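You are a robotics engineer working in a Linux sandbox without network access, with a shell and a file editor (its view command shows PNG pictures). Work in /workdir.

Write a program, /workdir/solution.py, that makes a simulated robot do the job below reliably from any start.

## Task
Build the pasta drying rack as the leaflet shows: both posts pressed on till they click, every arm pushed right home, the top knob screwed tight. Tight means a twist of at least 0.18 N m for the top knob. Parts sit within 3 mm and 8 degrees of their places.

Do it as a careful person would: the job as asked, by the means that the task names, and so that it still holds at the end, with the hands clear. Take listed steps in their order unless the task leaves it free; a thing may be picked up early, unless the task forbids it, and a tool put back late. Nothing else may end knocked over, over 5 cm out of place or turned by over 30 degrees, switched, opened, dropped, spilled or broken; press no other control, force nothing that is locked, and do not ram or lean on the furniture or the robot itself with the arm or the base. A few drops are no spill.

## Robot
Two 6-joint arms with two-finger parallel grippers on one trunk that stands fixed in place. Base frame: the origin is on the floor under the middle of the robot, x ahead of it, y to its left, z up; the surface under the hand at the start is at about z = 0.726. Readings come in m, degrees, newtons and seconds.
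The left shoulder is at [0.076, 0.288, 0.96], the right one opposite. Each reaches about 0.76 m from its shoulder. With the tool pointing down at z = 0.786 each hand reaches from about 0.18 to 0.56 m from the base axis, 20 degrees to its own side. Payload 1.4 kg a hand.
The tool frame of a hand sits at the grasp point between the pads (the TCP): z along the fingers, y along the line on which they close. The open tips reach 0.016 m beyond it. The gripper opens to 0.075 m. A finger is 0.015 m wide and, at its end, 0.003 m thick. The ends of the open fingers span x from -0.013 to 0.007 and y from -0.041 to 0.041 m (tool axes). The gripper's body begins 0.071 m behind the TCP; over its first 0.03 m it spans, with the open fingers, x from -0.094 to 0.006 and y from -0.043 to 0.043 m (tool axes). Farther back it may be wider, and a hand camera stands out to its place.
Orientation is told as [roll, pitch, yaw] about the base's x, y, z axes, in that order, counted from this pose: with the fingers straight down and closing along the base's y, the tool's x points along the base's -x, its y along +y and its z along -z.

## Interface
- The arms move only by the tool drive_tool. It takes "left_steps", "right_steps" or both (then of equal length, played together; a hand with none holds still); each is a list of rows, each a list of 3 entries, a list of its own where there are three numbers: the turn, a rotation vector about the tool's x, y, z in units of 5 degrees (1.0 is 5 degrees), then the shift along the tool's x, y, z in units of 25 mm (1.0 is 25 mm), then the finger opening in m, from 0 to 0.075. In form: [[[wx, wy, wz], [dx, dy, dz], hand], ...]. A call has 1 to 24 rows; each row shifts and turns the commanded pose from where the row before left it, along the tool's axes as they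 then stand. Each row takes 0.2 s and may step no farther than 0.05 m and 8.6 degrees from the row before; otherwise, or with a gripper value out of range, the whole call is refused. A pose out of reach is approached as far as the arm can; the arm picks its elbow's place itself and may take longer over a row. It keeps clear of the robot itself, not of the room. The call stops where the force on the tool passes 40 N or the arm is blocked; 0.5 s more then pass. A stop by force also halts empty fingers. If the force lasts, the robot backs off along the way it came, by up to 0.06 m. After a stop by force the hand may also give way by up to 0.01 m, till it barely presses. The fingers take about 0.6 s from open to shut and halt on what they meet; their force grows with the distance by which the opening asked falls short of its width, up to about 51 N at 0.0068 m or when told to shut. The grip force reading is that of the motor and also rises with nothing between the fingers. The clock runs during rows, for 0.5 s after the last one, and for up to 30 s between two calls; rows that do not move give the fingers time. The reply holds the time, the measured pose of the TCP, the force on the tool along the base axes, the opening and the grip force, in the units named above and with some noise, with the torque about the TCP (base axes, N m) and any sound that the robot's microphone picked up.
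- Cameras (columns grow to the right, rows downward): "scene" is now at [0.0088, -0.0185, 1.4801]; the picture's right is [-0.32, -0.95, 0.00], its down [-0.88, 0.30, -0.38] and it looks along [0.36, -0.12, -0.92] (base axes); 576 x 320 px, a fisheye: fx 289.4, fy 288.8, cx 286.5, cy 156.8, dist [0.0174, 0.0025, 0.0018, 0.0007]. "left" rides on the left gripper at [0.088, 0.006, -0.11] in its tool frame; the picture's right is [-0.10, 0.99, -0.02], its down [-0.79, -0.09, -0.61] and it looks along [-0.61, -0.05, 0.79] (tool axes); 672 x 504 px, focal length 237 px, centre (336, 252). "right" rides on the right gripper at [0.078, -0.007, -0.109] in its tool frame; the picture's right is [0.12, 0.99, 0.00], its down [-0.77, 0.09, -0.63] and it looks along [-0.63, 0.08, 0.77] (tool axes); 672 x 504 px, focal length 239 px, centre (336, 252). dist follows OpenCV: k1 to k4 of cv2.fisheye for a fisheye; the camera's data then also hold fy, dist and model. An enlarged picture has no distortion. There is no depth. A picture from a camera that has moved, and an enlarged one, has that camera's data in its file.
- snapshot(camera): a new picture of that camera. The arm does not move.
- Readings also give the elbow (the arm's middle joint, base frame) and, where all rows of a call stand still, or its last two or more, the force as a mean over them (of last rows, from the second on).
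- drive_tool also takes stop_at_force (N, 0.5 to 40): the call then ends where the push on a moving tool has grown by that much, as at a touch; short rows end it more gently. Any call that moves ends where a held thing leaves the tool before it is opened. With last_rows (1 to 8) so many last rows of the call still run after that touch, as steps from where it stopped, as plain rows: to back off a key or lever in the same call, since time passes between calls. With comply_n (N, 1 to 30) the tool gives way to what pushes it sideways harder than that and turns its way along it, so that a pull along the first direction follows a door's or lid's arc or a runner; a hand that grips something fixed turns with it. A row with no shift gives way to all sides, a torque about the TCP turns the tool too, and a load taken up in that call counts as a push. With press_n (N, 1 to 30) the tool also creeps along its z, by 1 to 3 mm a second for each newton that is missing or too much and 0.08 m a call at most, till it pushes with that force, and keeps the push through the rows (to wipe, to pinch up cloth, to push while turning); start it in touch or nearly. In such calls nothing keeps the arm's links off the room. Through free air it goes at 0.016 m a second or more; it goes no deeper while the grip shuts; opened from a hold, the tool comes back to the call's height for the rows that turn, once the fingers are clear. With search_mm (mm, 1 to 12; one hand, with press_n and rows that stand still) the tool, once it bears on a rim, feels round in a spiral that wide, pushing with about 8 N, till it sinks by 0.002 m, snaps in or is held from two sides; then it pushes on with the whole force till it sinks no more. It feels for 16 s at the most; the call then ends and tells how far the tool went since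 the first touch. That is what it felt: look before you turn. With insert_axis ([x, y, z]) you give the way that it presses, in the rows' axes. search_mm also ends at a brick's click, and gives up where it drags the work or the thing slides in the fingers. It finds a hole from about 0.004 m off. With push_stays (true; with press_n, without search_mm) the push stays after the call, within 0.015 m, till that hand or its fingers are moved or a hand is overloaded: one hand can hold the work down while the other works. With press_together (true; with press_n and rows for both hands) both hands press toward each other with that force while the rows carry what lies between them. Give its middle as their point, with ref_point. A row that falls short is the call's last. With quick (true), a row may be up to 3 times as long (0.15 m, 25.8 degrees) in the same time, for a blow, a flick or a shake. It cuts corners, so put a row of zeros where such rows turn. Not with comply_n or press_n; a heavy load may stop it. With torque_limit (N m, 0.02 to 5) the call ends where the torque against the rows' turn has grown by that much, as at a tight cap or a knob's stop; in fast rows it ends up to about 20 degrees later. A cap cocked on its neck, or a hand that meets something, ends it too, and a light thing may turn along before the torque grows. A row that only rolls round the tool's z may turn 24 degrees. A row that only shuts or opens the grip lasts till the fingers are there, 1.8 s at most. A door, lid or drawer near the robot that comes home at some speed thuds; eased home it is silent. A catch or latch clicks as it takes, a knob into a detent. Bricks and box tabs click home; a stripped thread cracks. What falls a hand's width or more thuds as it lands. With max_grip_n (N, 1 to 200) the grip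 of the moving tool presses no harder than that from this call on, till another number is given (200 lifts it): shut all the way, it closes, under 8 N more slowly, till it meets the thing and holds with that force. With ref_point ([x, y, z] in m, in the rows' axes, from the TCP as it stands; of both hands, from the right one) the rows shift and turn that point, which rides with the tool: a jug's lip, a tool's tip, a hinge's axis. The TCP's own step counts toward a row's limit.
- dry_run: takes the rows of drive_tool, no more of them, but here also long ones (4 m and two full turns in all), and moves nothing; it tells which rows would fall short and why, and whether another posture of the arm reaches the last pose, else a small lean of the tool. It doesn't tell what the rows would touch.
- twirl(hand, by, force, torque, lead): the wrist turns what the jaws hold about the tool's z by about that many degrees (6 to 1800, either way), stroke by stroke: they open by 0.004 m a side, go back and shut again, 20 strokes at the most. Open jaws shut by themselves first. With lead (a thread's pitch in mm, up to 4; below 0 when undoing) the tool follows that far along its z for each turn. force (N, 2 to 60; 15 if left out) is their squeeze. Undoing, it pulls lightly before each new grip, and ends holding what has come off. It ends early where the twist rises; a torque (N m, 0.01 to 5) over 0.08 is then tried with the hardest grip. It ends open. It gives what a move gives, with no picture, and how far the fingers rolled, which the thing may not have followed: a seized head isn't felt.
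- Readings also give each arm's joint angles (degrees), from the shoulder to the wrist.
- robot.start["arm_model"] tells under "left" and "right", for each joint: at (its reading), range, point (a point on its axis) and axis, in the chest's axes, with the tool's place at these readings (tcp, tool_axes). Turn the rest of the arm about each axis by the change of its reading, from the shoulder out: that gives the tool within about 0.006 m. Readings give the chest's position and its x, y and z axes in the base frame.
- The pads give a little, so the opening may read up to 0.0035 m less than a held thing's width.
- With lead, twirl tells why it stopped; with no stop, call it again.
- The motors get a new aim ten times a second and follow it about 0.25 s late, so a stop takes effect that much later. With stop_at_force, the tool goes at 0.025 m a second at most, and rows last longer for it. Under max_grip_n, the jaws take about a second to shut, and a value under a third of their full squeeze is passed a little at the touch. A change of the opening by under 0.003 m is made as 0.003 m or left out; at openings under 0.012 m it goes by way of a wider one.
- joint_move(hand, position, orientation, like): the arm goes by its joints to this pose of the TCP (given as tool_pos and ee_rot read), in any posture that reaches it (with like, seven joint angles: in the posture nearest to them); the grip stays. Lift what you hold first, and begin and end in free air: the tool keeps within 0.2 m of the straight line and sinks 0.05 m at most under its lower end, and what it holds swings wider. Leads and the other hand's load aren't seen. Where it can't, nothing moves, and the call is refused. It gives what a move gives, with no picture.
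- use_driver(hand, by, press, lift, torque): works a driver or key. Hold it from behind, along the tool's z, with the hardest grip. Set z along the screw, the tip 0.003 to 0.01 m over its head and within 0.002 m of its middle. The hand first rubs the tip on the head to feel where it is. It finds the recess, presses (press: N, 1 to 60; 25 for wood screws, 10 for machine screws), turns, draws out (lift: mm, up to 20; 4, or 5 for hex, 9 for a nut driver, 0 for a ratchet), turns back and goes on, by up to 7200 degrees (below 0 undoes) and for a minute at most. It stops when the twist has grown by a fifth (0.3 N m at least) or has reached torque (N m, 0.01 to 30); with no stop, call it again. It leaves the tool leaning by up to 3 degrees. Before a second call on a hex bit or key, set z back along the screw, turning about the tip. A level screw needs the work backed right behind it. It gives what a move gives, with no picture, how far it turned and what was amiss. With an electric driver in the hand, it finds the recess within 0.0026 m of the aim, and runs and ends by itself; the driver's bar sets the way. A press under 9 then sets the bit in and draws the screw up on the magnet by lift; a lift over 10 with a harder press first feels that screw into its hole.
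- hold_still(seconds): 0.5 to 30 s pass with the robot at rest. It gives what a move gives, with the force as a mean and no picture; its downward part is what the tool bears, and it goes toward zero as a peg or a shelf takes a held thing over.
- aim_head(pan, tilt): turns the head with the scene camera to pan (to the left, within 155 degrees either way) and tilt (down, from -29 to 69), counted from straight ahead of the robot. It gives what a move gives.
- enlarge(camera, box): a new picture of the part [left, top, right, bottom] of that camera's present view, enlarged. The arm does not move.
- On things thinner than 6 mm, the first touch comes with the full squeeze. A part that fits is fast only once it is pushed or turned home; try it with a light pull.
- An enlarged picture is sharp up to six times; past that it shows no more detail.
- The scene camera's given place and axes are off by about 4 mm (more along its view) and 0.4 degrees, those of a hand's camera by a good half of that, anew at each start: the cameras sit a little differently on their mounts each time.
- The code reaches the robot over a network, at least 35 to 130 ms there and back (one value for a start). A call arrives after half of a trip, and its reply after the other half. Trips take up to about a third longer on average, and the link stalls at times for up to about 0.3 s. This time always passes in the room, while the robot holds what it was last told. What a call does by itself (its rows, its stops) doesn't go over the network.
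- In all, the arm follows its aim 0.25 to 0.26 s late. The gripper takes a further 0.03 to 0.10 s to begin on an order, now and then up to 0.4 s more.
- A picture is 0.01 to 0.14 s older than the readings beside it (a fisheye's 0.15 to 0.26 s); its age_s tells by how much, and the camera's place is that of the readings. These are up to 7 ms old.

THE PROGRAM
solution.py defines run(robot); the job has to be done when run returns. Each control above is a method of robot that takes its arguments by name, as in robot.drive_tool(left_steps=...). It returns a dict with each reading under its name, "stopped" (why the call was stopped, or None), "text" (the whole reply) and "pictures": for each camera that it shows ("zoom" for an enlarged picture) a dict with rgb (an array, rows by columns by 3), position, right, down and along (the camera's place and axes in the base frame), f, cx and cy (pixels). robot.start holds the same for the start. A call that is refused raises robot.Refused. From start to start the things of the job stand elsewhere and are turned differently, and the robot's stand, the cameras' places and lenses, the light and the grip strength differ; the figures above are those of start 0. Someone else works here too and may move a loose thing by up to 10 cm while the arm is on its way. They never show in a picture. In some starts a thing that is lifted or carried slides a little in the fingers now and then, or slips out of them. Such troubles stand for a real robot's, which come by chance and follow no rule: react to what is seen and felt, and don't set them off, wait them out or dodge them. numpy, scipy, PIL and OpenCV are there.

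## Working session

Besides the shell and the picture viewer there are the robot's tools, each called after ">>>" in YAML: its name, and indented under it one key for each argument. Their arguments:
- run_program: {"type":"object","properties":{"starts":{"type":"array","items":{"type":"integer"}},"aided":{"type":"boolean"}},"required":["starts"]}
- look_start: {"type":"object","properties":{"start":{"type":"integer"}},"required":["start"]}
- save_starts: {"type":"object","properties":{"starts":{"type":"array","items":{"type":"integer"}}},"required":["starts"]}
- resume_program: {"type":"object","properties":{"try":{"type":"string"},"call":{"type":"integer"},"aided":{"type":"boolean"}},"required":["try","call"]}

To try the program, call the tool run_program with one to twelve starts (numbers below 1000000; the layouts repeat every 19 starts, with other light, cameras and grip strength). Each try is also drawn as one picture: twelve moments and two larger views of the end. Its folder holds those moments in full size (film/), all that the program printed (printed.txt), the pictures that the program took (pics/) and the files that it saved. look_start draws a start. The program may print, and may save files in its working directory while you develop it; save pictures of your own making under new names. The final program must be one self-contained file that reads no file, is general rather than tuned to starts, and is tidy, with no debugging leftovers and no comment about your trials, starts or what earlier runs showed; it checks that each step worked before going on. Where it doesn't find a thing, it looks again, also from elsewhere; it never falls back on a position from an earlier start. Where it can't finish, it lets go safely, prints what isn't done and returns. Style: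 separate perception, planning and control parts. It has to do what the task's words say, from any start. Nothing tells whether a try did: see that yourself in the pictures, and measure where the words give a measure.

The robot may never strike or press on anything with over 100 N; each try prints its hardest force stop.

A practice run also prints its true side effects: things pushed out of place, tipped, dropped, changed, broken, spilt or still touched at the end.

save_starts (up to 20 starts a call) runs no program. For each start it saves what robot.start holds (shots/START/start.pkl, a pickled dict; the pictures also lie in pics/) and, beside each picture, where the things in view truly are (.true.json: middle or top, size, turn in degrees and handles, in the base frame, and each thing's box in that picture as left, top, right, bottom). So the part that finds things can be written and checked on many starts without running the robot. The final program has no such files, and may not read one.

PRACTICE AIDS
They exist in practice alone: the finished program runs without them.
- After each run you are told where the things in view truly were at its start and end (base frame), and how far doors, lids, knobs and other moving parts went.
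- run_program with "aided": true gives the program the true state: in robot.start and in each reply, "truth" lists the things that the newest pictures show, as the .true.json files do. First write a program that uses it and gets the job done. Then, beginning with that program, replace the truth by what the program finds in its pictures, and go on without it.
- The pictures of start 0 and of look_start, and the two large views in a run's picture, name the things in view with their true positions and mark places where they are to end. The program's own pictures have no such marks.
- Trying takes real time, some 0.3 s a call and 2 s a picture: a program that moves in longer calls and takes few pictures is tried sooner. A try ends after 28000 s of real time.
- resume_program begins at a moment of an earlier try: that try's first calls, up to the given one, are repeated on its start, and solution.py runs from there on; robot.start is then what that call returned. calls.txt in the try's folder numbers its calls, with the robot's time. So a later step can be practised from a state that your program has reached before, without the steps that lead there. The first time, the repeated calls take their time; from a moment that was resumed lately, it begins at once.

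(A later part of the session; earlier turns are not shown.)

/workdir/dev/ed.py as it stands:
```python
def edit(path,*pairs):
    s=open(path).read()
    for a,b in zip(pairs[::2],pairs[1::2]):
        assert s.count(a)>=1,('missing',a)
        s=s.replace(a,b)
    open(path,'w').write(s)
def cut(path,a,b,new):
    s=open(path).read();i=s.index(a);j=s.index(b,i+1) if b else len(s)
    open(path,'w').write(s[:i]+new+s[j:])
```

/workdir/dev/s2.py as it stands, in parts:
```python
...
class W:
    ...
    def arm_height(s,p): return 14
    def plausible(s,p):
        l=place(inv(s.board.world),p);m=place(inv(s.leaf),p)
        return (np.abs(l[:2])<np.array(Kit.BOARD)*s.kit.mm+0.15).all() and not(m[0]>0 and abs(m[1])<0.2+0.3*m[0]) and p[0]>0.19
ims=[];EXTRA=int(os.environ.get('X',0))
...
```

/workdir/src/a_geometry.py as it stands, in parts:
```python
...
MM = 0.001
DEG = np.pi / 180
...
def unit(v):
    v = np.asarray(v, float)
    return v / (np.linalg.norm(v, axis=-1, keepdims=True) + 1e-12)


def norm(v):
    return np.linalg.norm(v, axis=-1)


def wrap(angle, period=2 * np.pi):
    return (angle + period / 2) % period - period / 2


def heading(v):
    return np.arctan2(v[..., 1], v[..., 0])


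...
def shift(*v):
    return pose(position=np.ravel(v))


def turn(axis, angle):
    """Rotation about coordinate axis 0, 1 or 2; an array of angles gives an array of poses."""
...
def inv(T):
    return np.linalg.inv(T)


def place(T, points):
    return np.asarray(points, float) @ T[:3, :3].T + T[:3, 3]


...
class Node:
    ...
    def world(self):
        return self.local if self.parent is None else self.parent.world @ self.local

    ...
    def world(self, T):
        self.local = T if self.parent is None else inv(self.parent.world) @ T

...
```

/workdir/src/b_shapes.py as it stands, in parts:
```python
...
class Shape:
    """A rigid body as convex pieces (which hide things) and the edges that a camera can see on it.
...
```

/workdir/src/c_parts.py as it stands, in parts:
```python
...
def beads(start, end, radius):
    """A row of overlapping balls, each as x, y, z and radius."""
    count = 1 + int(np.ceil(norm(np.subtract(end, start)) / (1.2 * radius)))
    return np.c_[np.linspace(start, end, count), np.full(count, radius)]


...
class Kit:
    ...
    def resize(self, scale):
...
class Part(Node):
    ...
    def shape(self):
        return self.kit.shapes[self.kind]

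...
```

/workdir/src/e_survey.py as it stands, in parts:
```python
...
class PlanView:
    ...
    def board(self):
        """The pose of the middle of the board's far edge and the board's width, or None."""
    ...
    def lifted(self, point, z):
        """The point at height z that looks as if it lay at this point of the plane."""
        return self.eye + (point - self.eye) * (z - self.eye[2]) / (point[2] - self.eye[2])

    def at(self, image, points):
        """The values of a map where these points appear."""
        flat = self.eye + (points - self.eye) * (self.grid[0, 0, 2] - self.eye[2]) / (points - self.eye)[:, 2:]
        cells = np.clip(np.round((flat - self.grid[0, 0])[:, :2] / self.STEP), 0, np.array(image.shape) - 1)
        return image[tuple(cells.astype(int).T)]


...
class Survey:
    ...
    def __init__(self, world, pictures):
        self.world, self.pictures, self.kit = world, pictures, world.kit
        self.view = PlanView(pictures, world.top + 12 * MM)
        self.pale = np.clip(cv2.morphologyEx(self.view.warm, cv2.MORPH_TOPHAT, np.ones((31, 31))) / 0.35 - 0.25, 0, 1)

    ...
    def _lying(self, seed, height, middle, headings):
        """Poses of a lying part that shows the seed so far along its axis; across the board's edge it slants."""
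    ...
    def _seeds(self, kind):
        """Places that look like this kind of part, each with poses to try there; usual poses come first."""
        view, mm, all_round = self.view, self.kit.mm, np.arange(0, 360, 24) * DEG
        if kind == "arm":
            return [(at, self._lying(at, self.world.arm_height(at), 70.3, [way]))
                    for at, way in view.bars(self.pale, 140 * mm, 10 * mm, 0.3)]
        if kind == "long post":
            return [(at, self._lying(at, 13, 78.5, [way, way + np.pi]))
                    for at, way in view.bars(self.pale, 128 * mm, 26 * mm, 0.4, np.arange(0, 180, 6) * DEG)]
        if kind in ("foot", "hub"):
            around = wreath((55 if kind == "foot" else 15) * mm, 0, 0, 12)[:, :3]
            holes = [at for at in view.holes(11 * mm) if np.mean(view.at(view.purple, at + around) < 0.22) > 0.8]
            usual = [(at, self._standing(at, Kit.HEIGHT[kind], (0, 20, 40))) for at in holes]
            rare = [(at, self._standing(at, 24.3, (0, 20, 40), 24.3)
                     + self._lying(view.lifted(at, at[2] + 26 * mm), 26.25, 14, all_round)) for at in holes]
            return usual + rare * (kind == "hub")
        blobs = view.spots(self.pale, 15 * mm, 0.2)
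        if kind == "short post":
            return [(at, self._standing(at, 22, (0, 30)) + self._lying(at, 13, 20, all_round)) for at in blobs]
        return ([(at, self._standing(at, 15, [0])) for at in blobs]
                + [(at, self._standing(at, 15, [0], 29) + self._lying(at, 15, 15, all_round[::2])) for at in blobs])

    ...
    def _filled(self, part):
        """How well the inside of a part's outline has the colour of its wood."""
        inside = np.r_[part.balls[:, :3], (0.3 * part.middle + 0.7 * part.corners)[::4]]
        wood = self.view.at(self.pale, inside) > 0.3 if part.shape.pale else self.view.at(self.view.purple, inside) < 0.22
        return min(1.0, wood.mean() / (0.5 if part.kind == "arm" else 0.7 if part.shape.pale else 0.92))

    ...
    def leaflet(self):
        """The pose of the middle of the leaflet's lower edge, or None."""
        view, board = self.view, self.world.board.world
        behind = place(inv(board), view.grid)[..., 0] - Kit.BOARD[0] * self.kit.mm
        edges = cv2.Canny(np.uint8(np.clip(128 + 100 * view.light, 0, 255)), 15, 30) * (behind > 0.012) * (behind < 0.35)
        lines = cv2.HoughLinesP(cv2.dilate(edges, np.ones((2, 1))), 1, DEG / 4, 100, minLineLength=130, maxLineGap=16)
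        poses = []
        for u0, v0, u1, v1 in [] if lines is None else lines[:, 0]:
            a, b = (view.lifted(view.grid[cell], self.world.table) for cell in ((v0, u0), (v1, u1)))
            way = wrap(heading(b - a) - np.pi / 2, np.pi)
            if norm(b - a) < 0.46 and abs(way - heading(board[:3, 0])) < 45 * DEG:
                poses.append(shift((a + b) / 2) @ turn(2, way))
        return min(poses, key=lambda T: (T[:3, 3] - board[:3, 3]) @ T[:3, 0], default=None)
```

View /workdir/view/a.png

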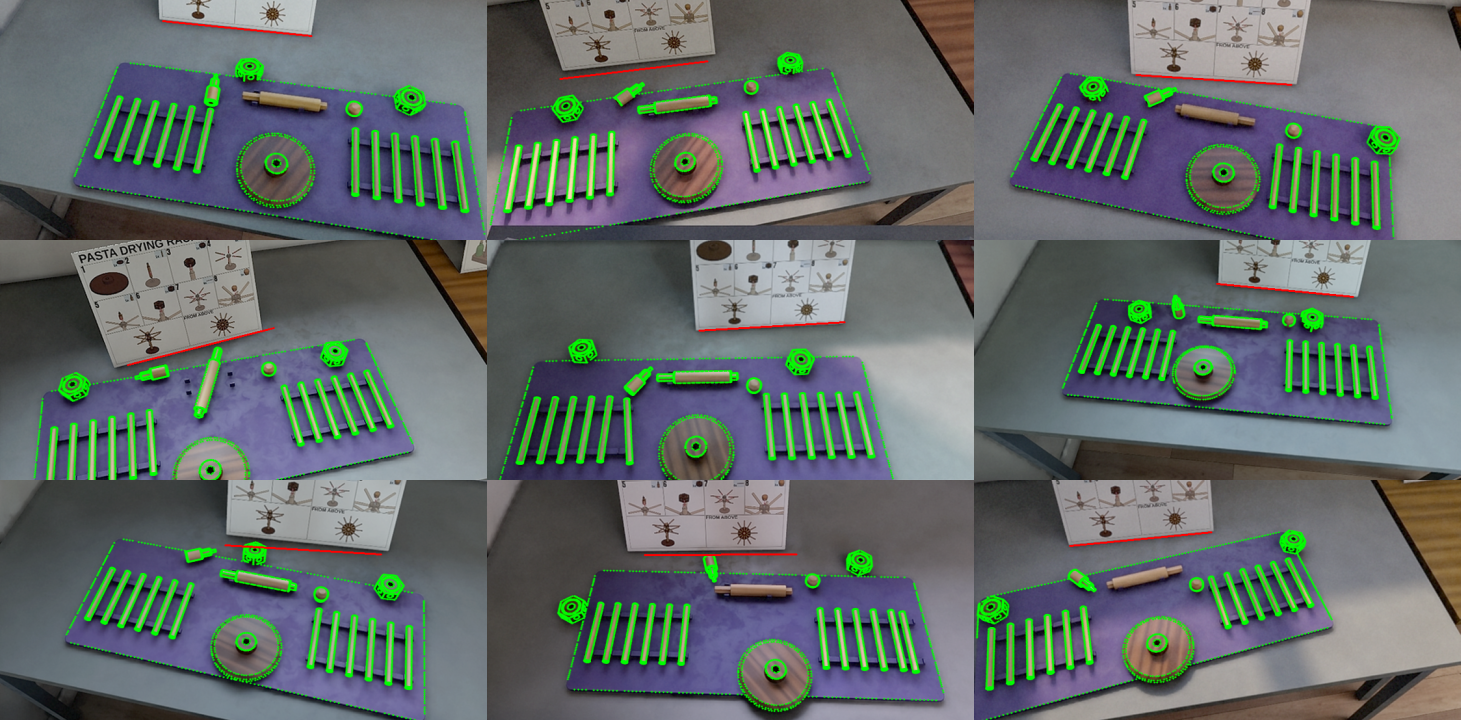

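```bash
cd /workdir && python - <<'EOF'
exec(open('dev/ed.py').read())
edit('src/e_survey.py','np.clip(cv2.morphologyEx(self.view.warm, cv2.MORPH_TOPHAT, np.ones((31, 31))) / 0.35 - 0.25, 0, 1)','cv2.morphologyEx(self.view.warm, cv2.MORPH_TOPHAT, np.ones((31, 31))).clip(0, 0.7)',
'10 * mm, 0.3)','10 * mm, 0.12)','26 * mm, 0.4,','26 * mm, 0.15,','15 * mm, 0.2)','15 * mm, 0.1)','inside) > 0.3 if','inside) > 0.15 if',
'''            if norm(b - a) < 0.46 and''','''            along, across = view.grid[v0, u0] + np.outer(np.linspace(0, 1, 100), b - a), turn(2, way)[:3, 0] * 3 * MM
            step = np.median(view.at(view.light, along + across) - view.at(view.light, along - across))
            if abs(step) > 0.03 and norm(b - a) < 0.46 and''')
EOF
(O=view/b.png python dev/s2.py 0 2 3 4 5 6 7 8 20 21 13 18 > /tmp/o1 & python dev/s2.py 11 12 14 15 16 17 19 10 9 > /tmp/o2; wait); cat /tmp/o1 /tmp/o2 | tr -d "(),'" | cut -c1-105; python -c "
import cv2,numpy as np
cv2.imwrite('view/a.png',cv2.resize(np.vstack([cv2.imread('view/a.png'),cv2.imread('view/b.png')]),None,fx=.7,fy=.7,interpolation=cv2.INTER_AREA))"
```

```text
0 s0.991 b0.96 0.3 foot 0.93 long  0.91 arm 0.96 0.96 hub 0.78 0.77 knob 0.86 short 0.78 5s [hub 9 hub 0 
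2 s0.989 b0.97 0.2 foot 0.92 long  0.90 arm 0.90 0.64 hub 0.86 0.85 knob 0.92 short 0.87 5s [hub 0 hub 0 
3 s1.054 b0.92 -0.5 foot 0.92 long  0.91 arm 0.96 0.95 hub 0.88 0.82 knob 0.92 short 0.78 6s [hub 13 hub 
4 s1.007 b0.94 -1.2 foot 0.87 long  0.92 arm 0.94 0.92 hub 0.92 0.84 knob 0.91 short 0.74 5s [hub 0 hub 0
5 s0.982 b0.96 -0.2 foot 0.94 long  0.93 arm 0.99 0.99 hub 0.92 0.89 knob 0.93 short 0.81 5s [hub 0 hub 0
6 s1.048 b0.97 -5.3 foot 0.89 long  0.93 arm 0.93 0.89 hub 0.91 0.88 knob 0.92 short 0.75 4s [hub 11 hub 
7 s1.036 b0.95 -0.9 foot 0.86 long  0.90 arm 0.94 0.93 hub 0.88 0.87 knob 0.89 short 0.78 5s [hub 0 hub 0
8 s0.983 b0.99 0.0 foot 0.84 long  0.93 arm 0.98 0.97 hub 0.89 0.89 knob 0.98 short 0.76 4s [hub 0 hub 10
20 s1.008 b0.96 2.0 foot 0.94 long  0.93 arm 0.97 0.96 hub 0.92 0.86 knob 0.88 short 0.82 6s [hub 0 hub 9
21 s1.002 b0.97 0.7 foot 0.91 long  0.91 arm 0.97 0.71 hub 0.90 0.89 knob 0.84 short 0.87 5s [hub 0 hub 0
13 s1.009 b0.98 0.8 foot 0.88 long  0.76 arm 0.97 0.97 hub 0.89 0.79 knob 0.87 short 0.70 20s [hub 10 hub
18 s1.041 b0.96 -0.8 foot 0.93 long  0.94 arm 0.98 0.97 hub 0.90 0.80 knob 0.86 short 0.76 6s [hub 0 hub 
11 s1.039 b0.97 0.9 foot 0.91 long  0.90 arm 0.95 0.95 hub 0.89 0.89 knob 0.85 short 0.82 6s [hub 0 hub 1
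12 s1.050 b0.95 0.4 foot 0.88 long  0.93 arm 0.96 0.95 hub 0.92 0.88 knob 0.86 short 0.77 5s [hub 0 hub 1
14 s1.022 b0.97 1.9 foot 0.92 long  0.90 arm 0.95 0.95 hub 0.93 0.89 knob 0.87 short 0.77 7s [hub 0 hub 1
15 s1.039 b0.88 0.2 foot 0.94 long  0.96 arm 0.97 0.95 hub 0.92 0.87 knob 0.90 short 0.82 6s [hub 0 hub 0
16 s1.047 b0.94 -1.7 foot 0.87 long  0.91 arm 0.94 0.93 hub 0.95 0.88 knob 0.91 short 0.76 8s [hub 0 hub 
17 s0.995 b0.97 2.1 foot 0.91 long  0.91 arm 0.97 0.95 hub 0.84 0.78 knob 0.91 short 0.73 6s [hub 0 hub 0
19 s0.980 b0.96 -1.9 foot 0.93 long  0.90 arm 0.96 0.96 hub 0.90 0.88 knob 0.91 short 0.82 5s [hub 9 hub 
10 s1.007 b0.96 -1.4 foot 0.90 long  0.93 arm 0.98 0.97 hub 0.81 0.80 knob 0.88 short  6s [hub 0 hub 0 kn
9 s1.044 b0.93 1.1 foot 0.92 long  0.90 arm 0.98 0.97 hub 0.90 0.87 knob 0.93 short 0.74 10s [hub 0 hub 0
```

View /workdir/view/a.png

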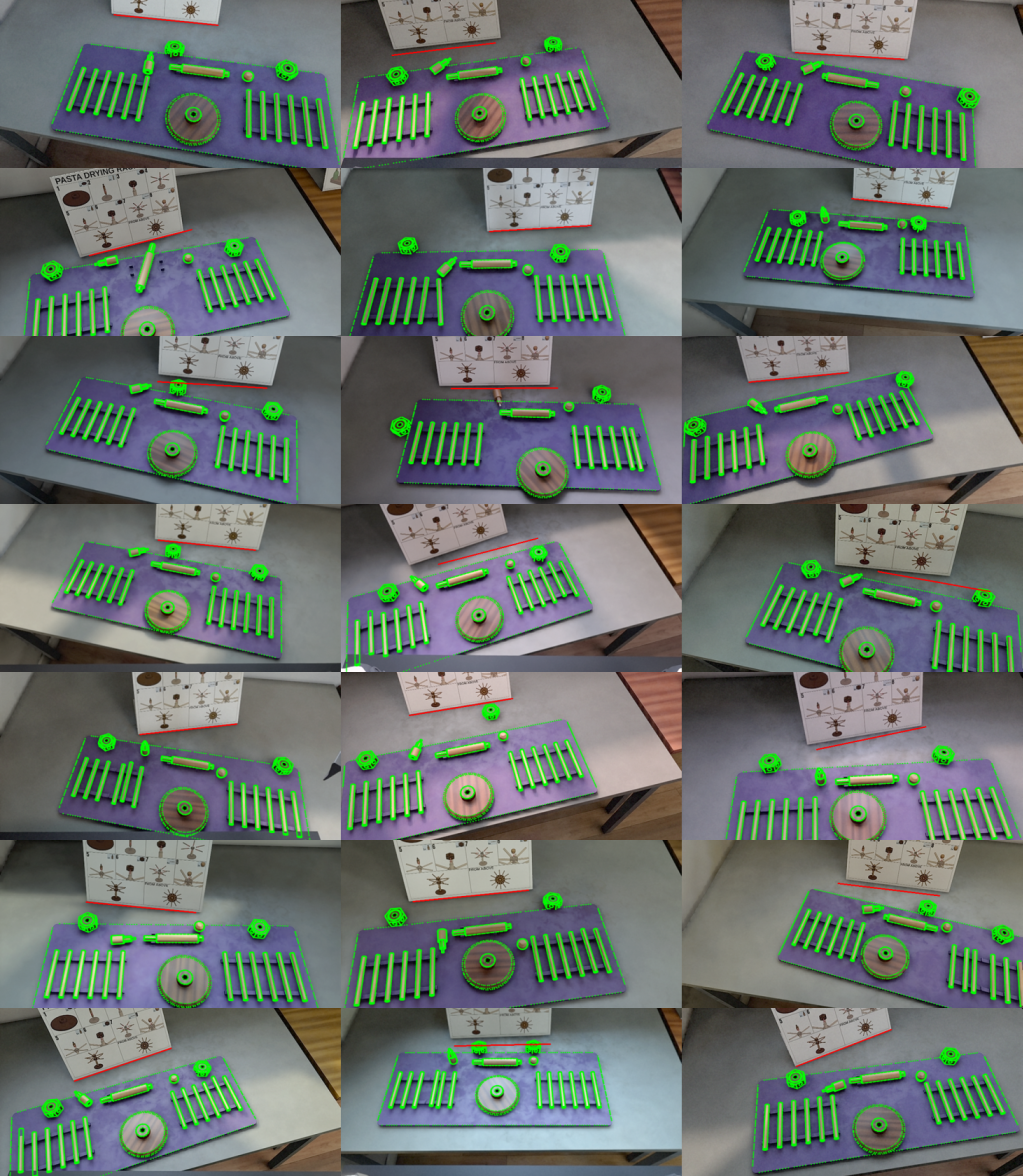

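```bash
cd /workdir && python - <<'EOF'
exec(open('dev/ed.py').read())
cut('src/e_survey.py','        lines = cv2.HoughLinesP',None,'''        edges = cv2.dilate(edges, np.ones((3, 1)))
        lines = cv2.HoughLinesP(edges, 1, DEG / 4, 80, minLineLength=80, maxLineGap=3)
        poses, steps, window = [], np.arange(-0.4, 0.4, view.STEP), np.ones(int(Leaflet.WIDTH / view.STEP))
        for u0, v0, u1, v1 in [] if lines is None else lines[:, 0]:
            a, b = view.grid[v0, u0], view.grid[v1, u1]
            line, way = (a + b) / 2 + np.outer(steps, unit(b - a)), wrap(heading(b - a) - np.pi / 2, np.pi)
            cover = np.convolve(view.at(edges, line) > 0, window / len(window), "same")
            if cover.max() > 0.8 and abs(way - heading(board[:3, 0])) < 45 * DEG:
                poses.append(shift(view.lifted(line[cover > cover.max() - 0.01].mean(0), self.world.table)) @ turn(2, way))
        return min(poses, key=lambda T: (T[:3, 3] - board[:3, 3]) @ board[:3, 0], default=None)


''')
edit('src/e_survey.py','[(at, self._lying(at, self.world.arm_height(at), 70.3, [way]))','[(at, [T for middle in (70, 52, 88) for T in self._lying(at, self.world.arm_height(at), middle, [way])])','15, 30) *','20, 40) *')
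open('src/c_parts.py','a').write('''class Leaflet(Node):
    """The card that stands behind the board, as a slab that leans back from its lower edge."""

    WIDTH, HEIGHT, LEAN = 0.4, 0.3, 20 * DEG

    def __init__(self, T):
        super().__init__(T, None, Shape())
        up = self.HEIGHT * np.array([np.sin(self.LEAN), 0, np.cos(self.LEAN)])
        feet = [np.array([0.02, y, 0]) for y in np.linspace(-self.WIDTH / 2, self.WIDTH / 2, 17)]
        self.shape.balls = np.vstack([beads(foot, foot + up, 0.022) for foot in feet])

    def covers(self, point):
        x, y = place(inv(self.world), point)[:2]
        return x > 0.01 and abs(y) < self.WIDTH / 2 + 0.3 * x


''')
edit('dev/s2.py','m[0]>0 and','m[0]>0.01 and')
EOF
(O=view/b.png python dev/s2.py 0 2 3 4 5 6 7 8 20 21 13 18 > /tmp/o1 & python dev/s2.py 11 12 14 15 16 17 19 10 9 > /tmp/o2; wait); cat /tmp/o1 /tmp/o2 | tr -d "(),'" | cut -c1-105 | grep -E '^(2|21|10|13) '; python -c "
import cv2,numpy as np
cv2.imwrite('view/a.png',cv2.resize(np.vstack([cv2.imread('view/a.png'),cv2.imread('view/b.png')]),None,fx=.6,fy=.6,interpolation=cv2.INTER_AREA))"
```

```text
2 s0.989 b0.97 0.2 foot 0.92 long  0.90 arm 0.96 0.90 hub 0.86 0.85 knob 0.92 short 0.87 5s [hub 0 hub 0 
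21 s1.002 b0.97 0.7 foot 0.91 long  0.91 arm 0.98 0.97 hub 0.90 0.89 knob 0.84 short 0.87 5s [hub 0 hub 0
13 s1.009 b0.98 0.8 foot 0.88 long  0.76 arm 0.97 0.97 hub 0.89 0.79 knob 0.87 short 0.70 20s [hub 10 hub
10 s1.007 b0.96 -1.4 foot 0.90 long  0.93 arm 0.98 0.97 hub 0.81 0.80 knob 0.88 short  6s [hub 0 hub 0 kn
```

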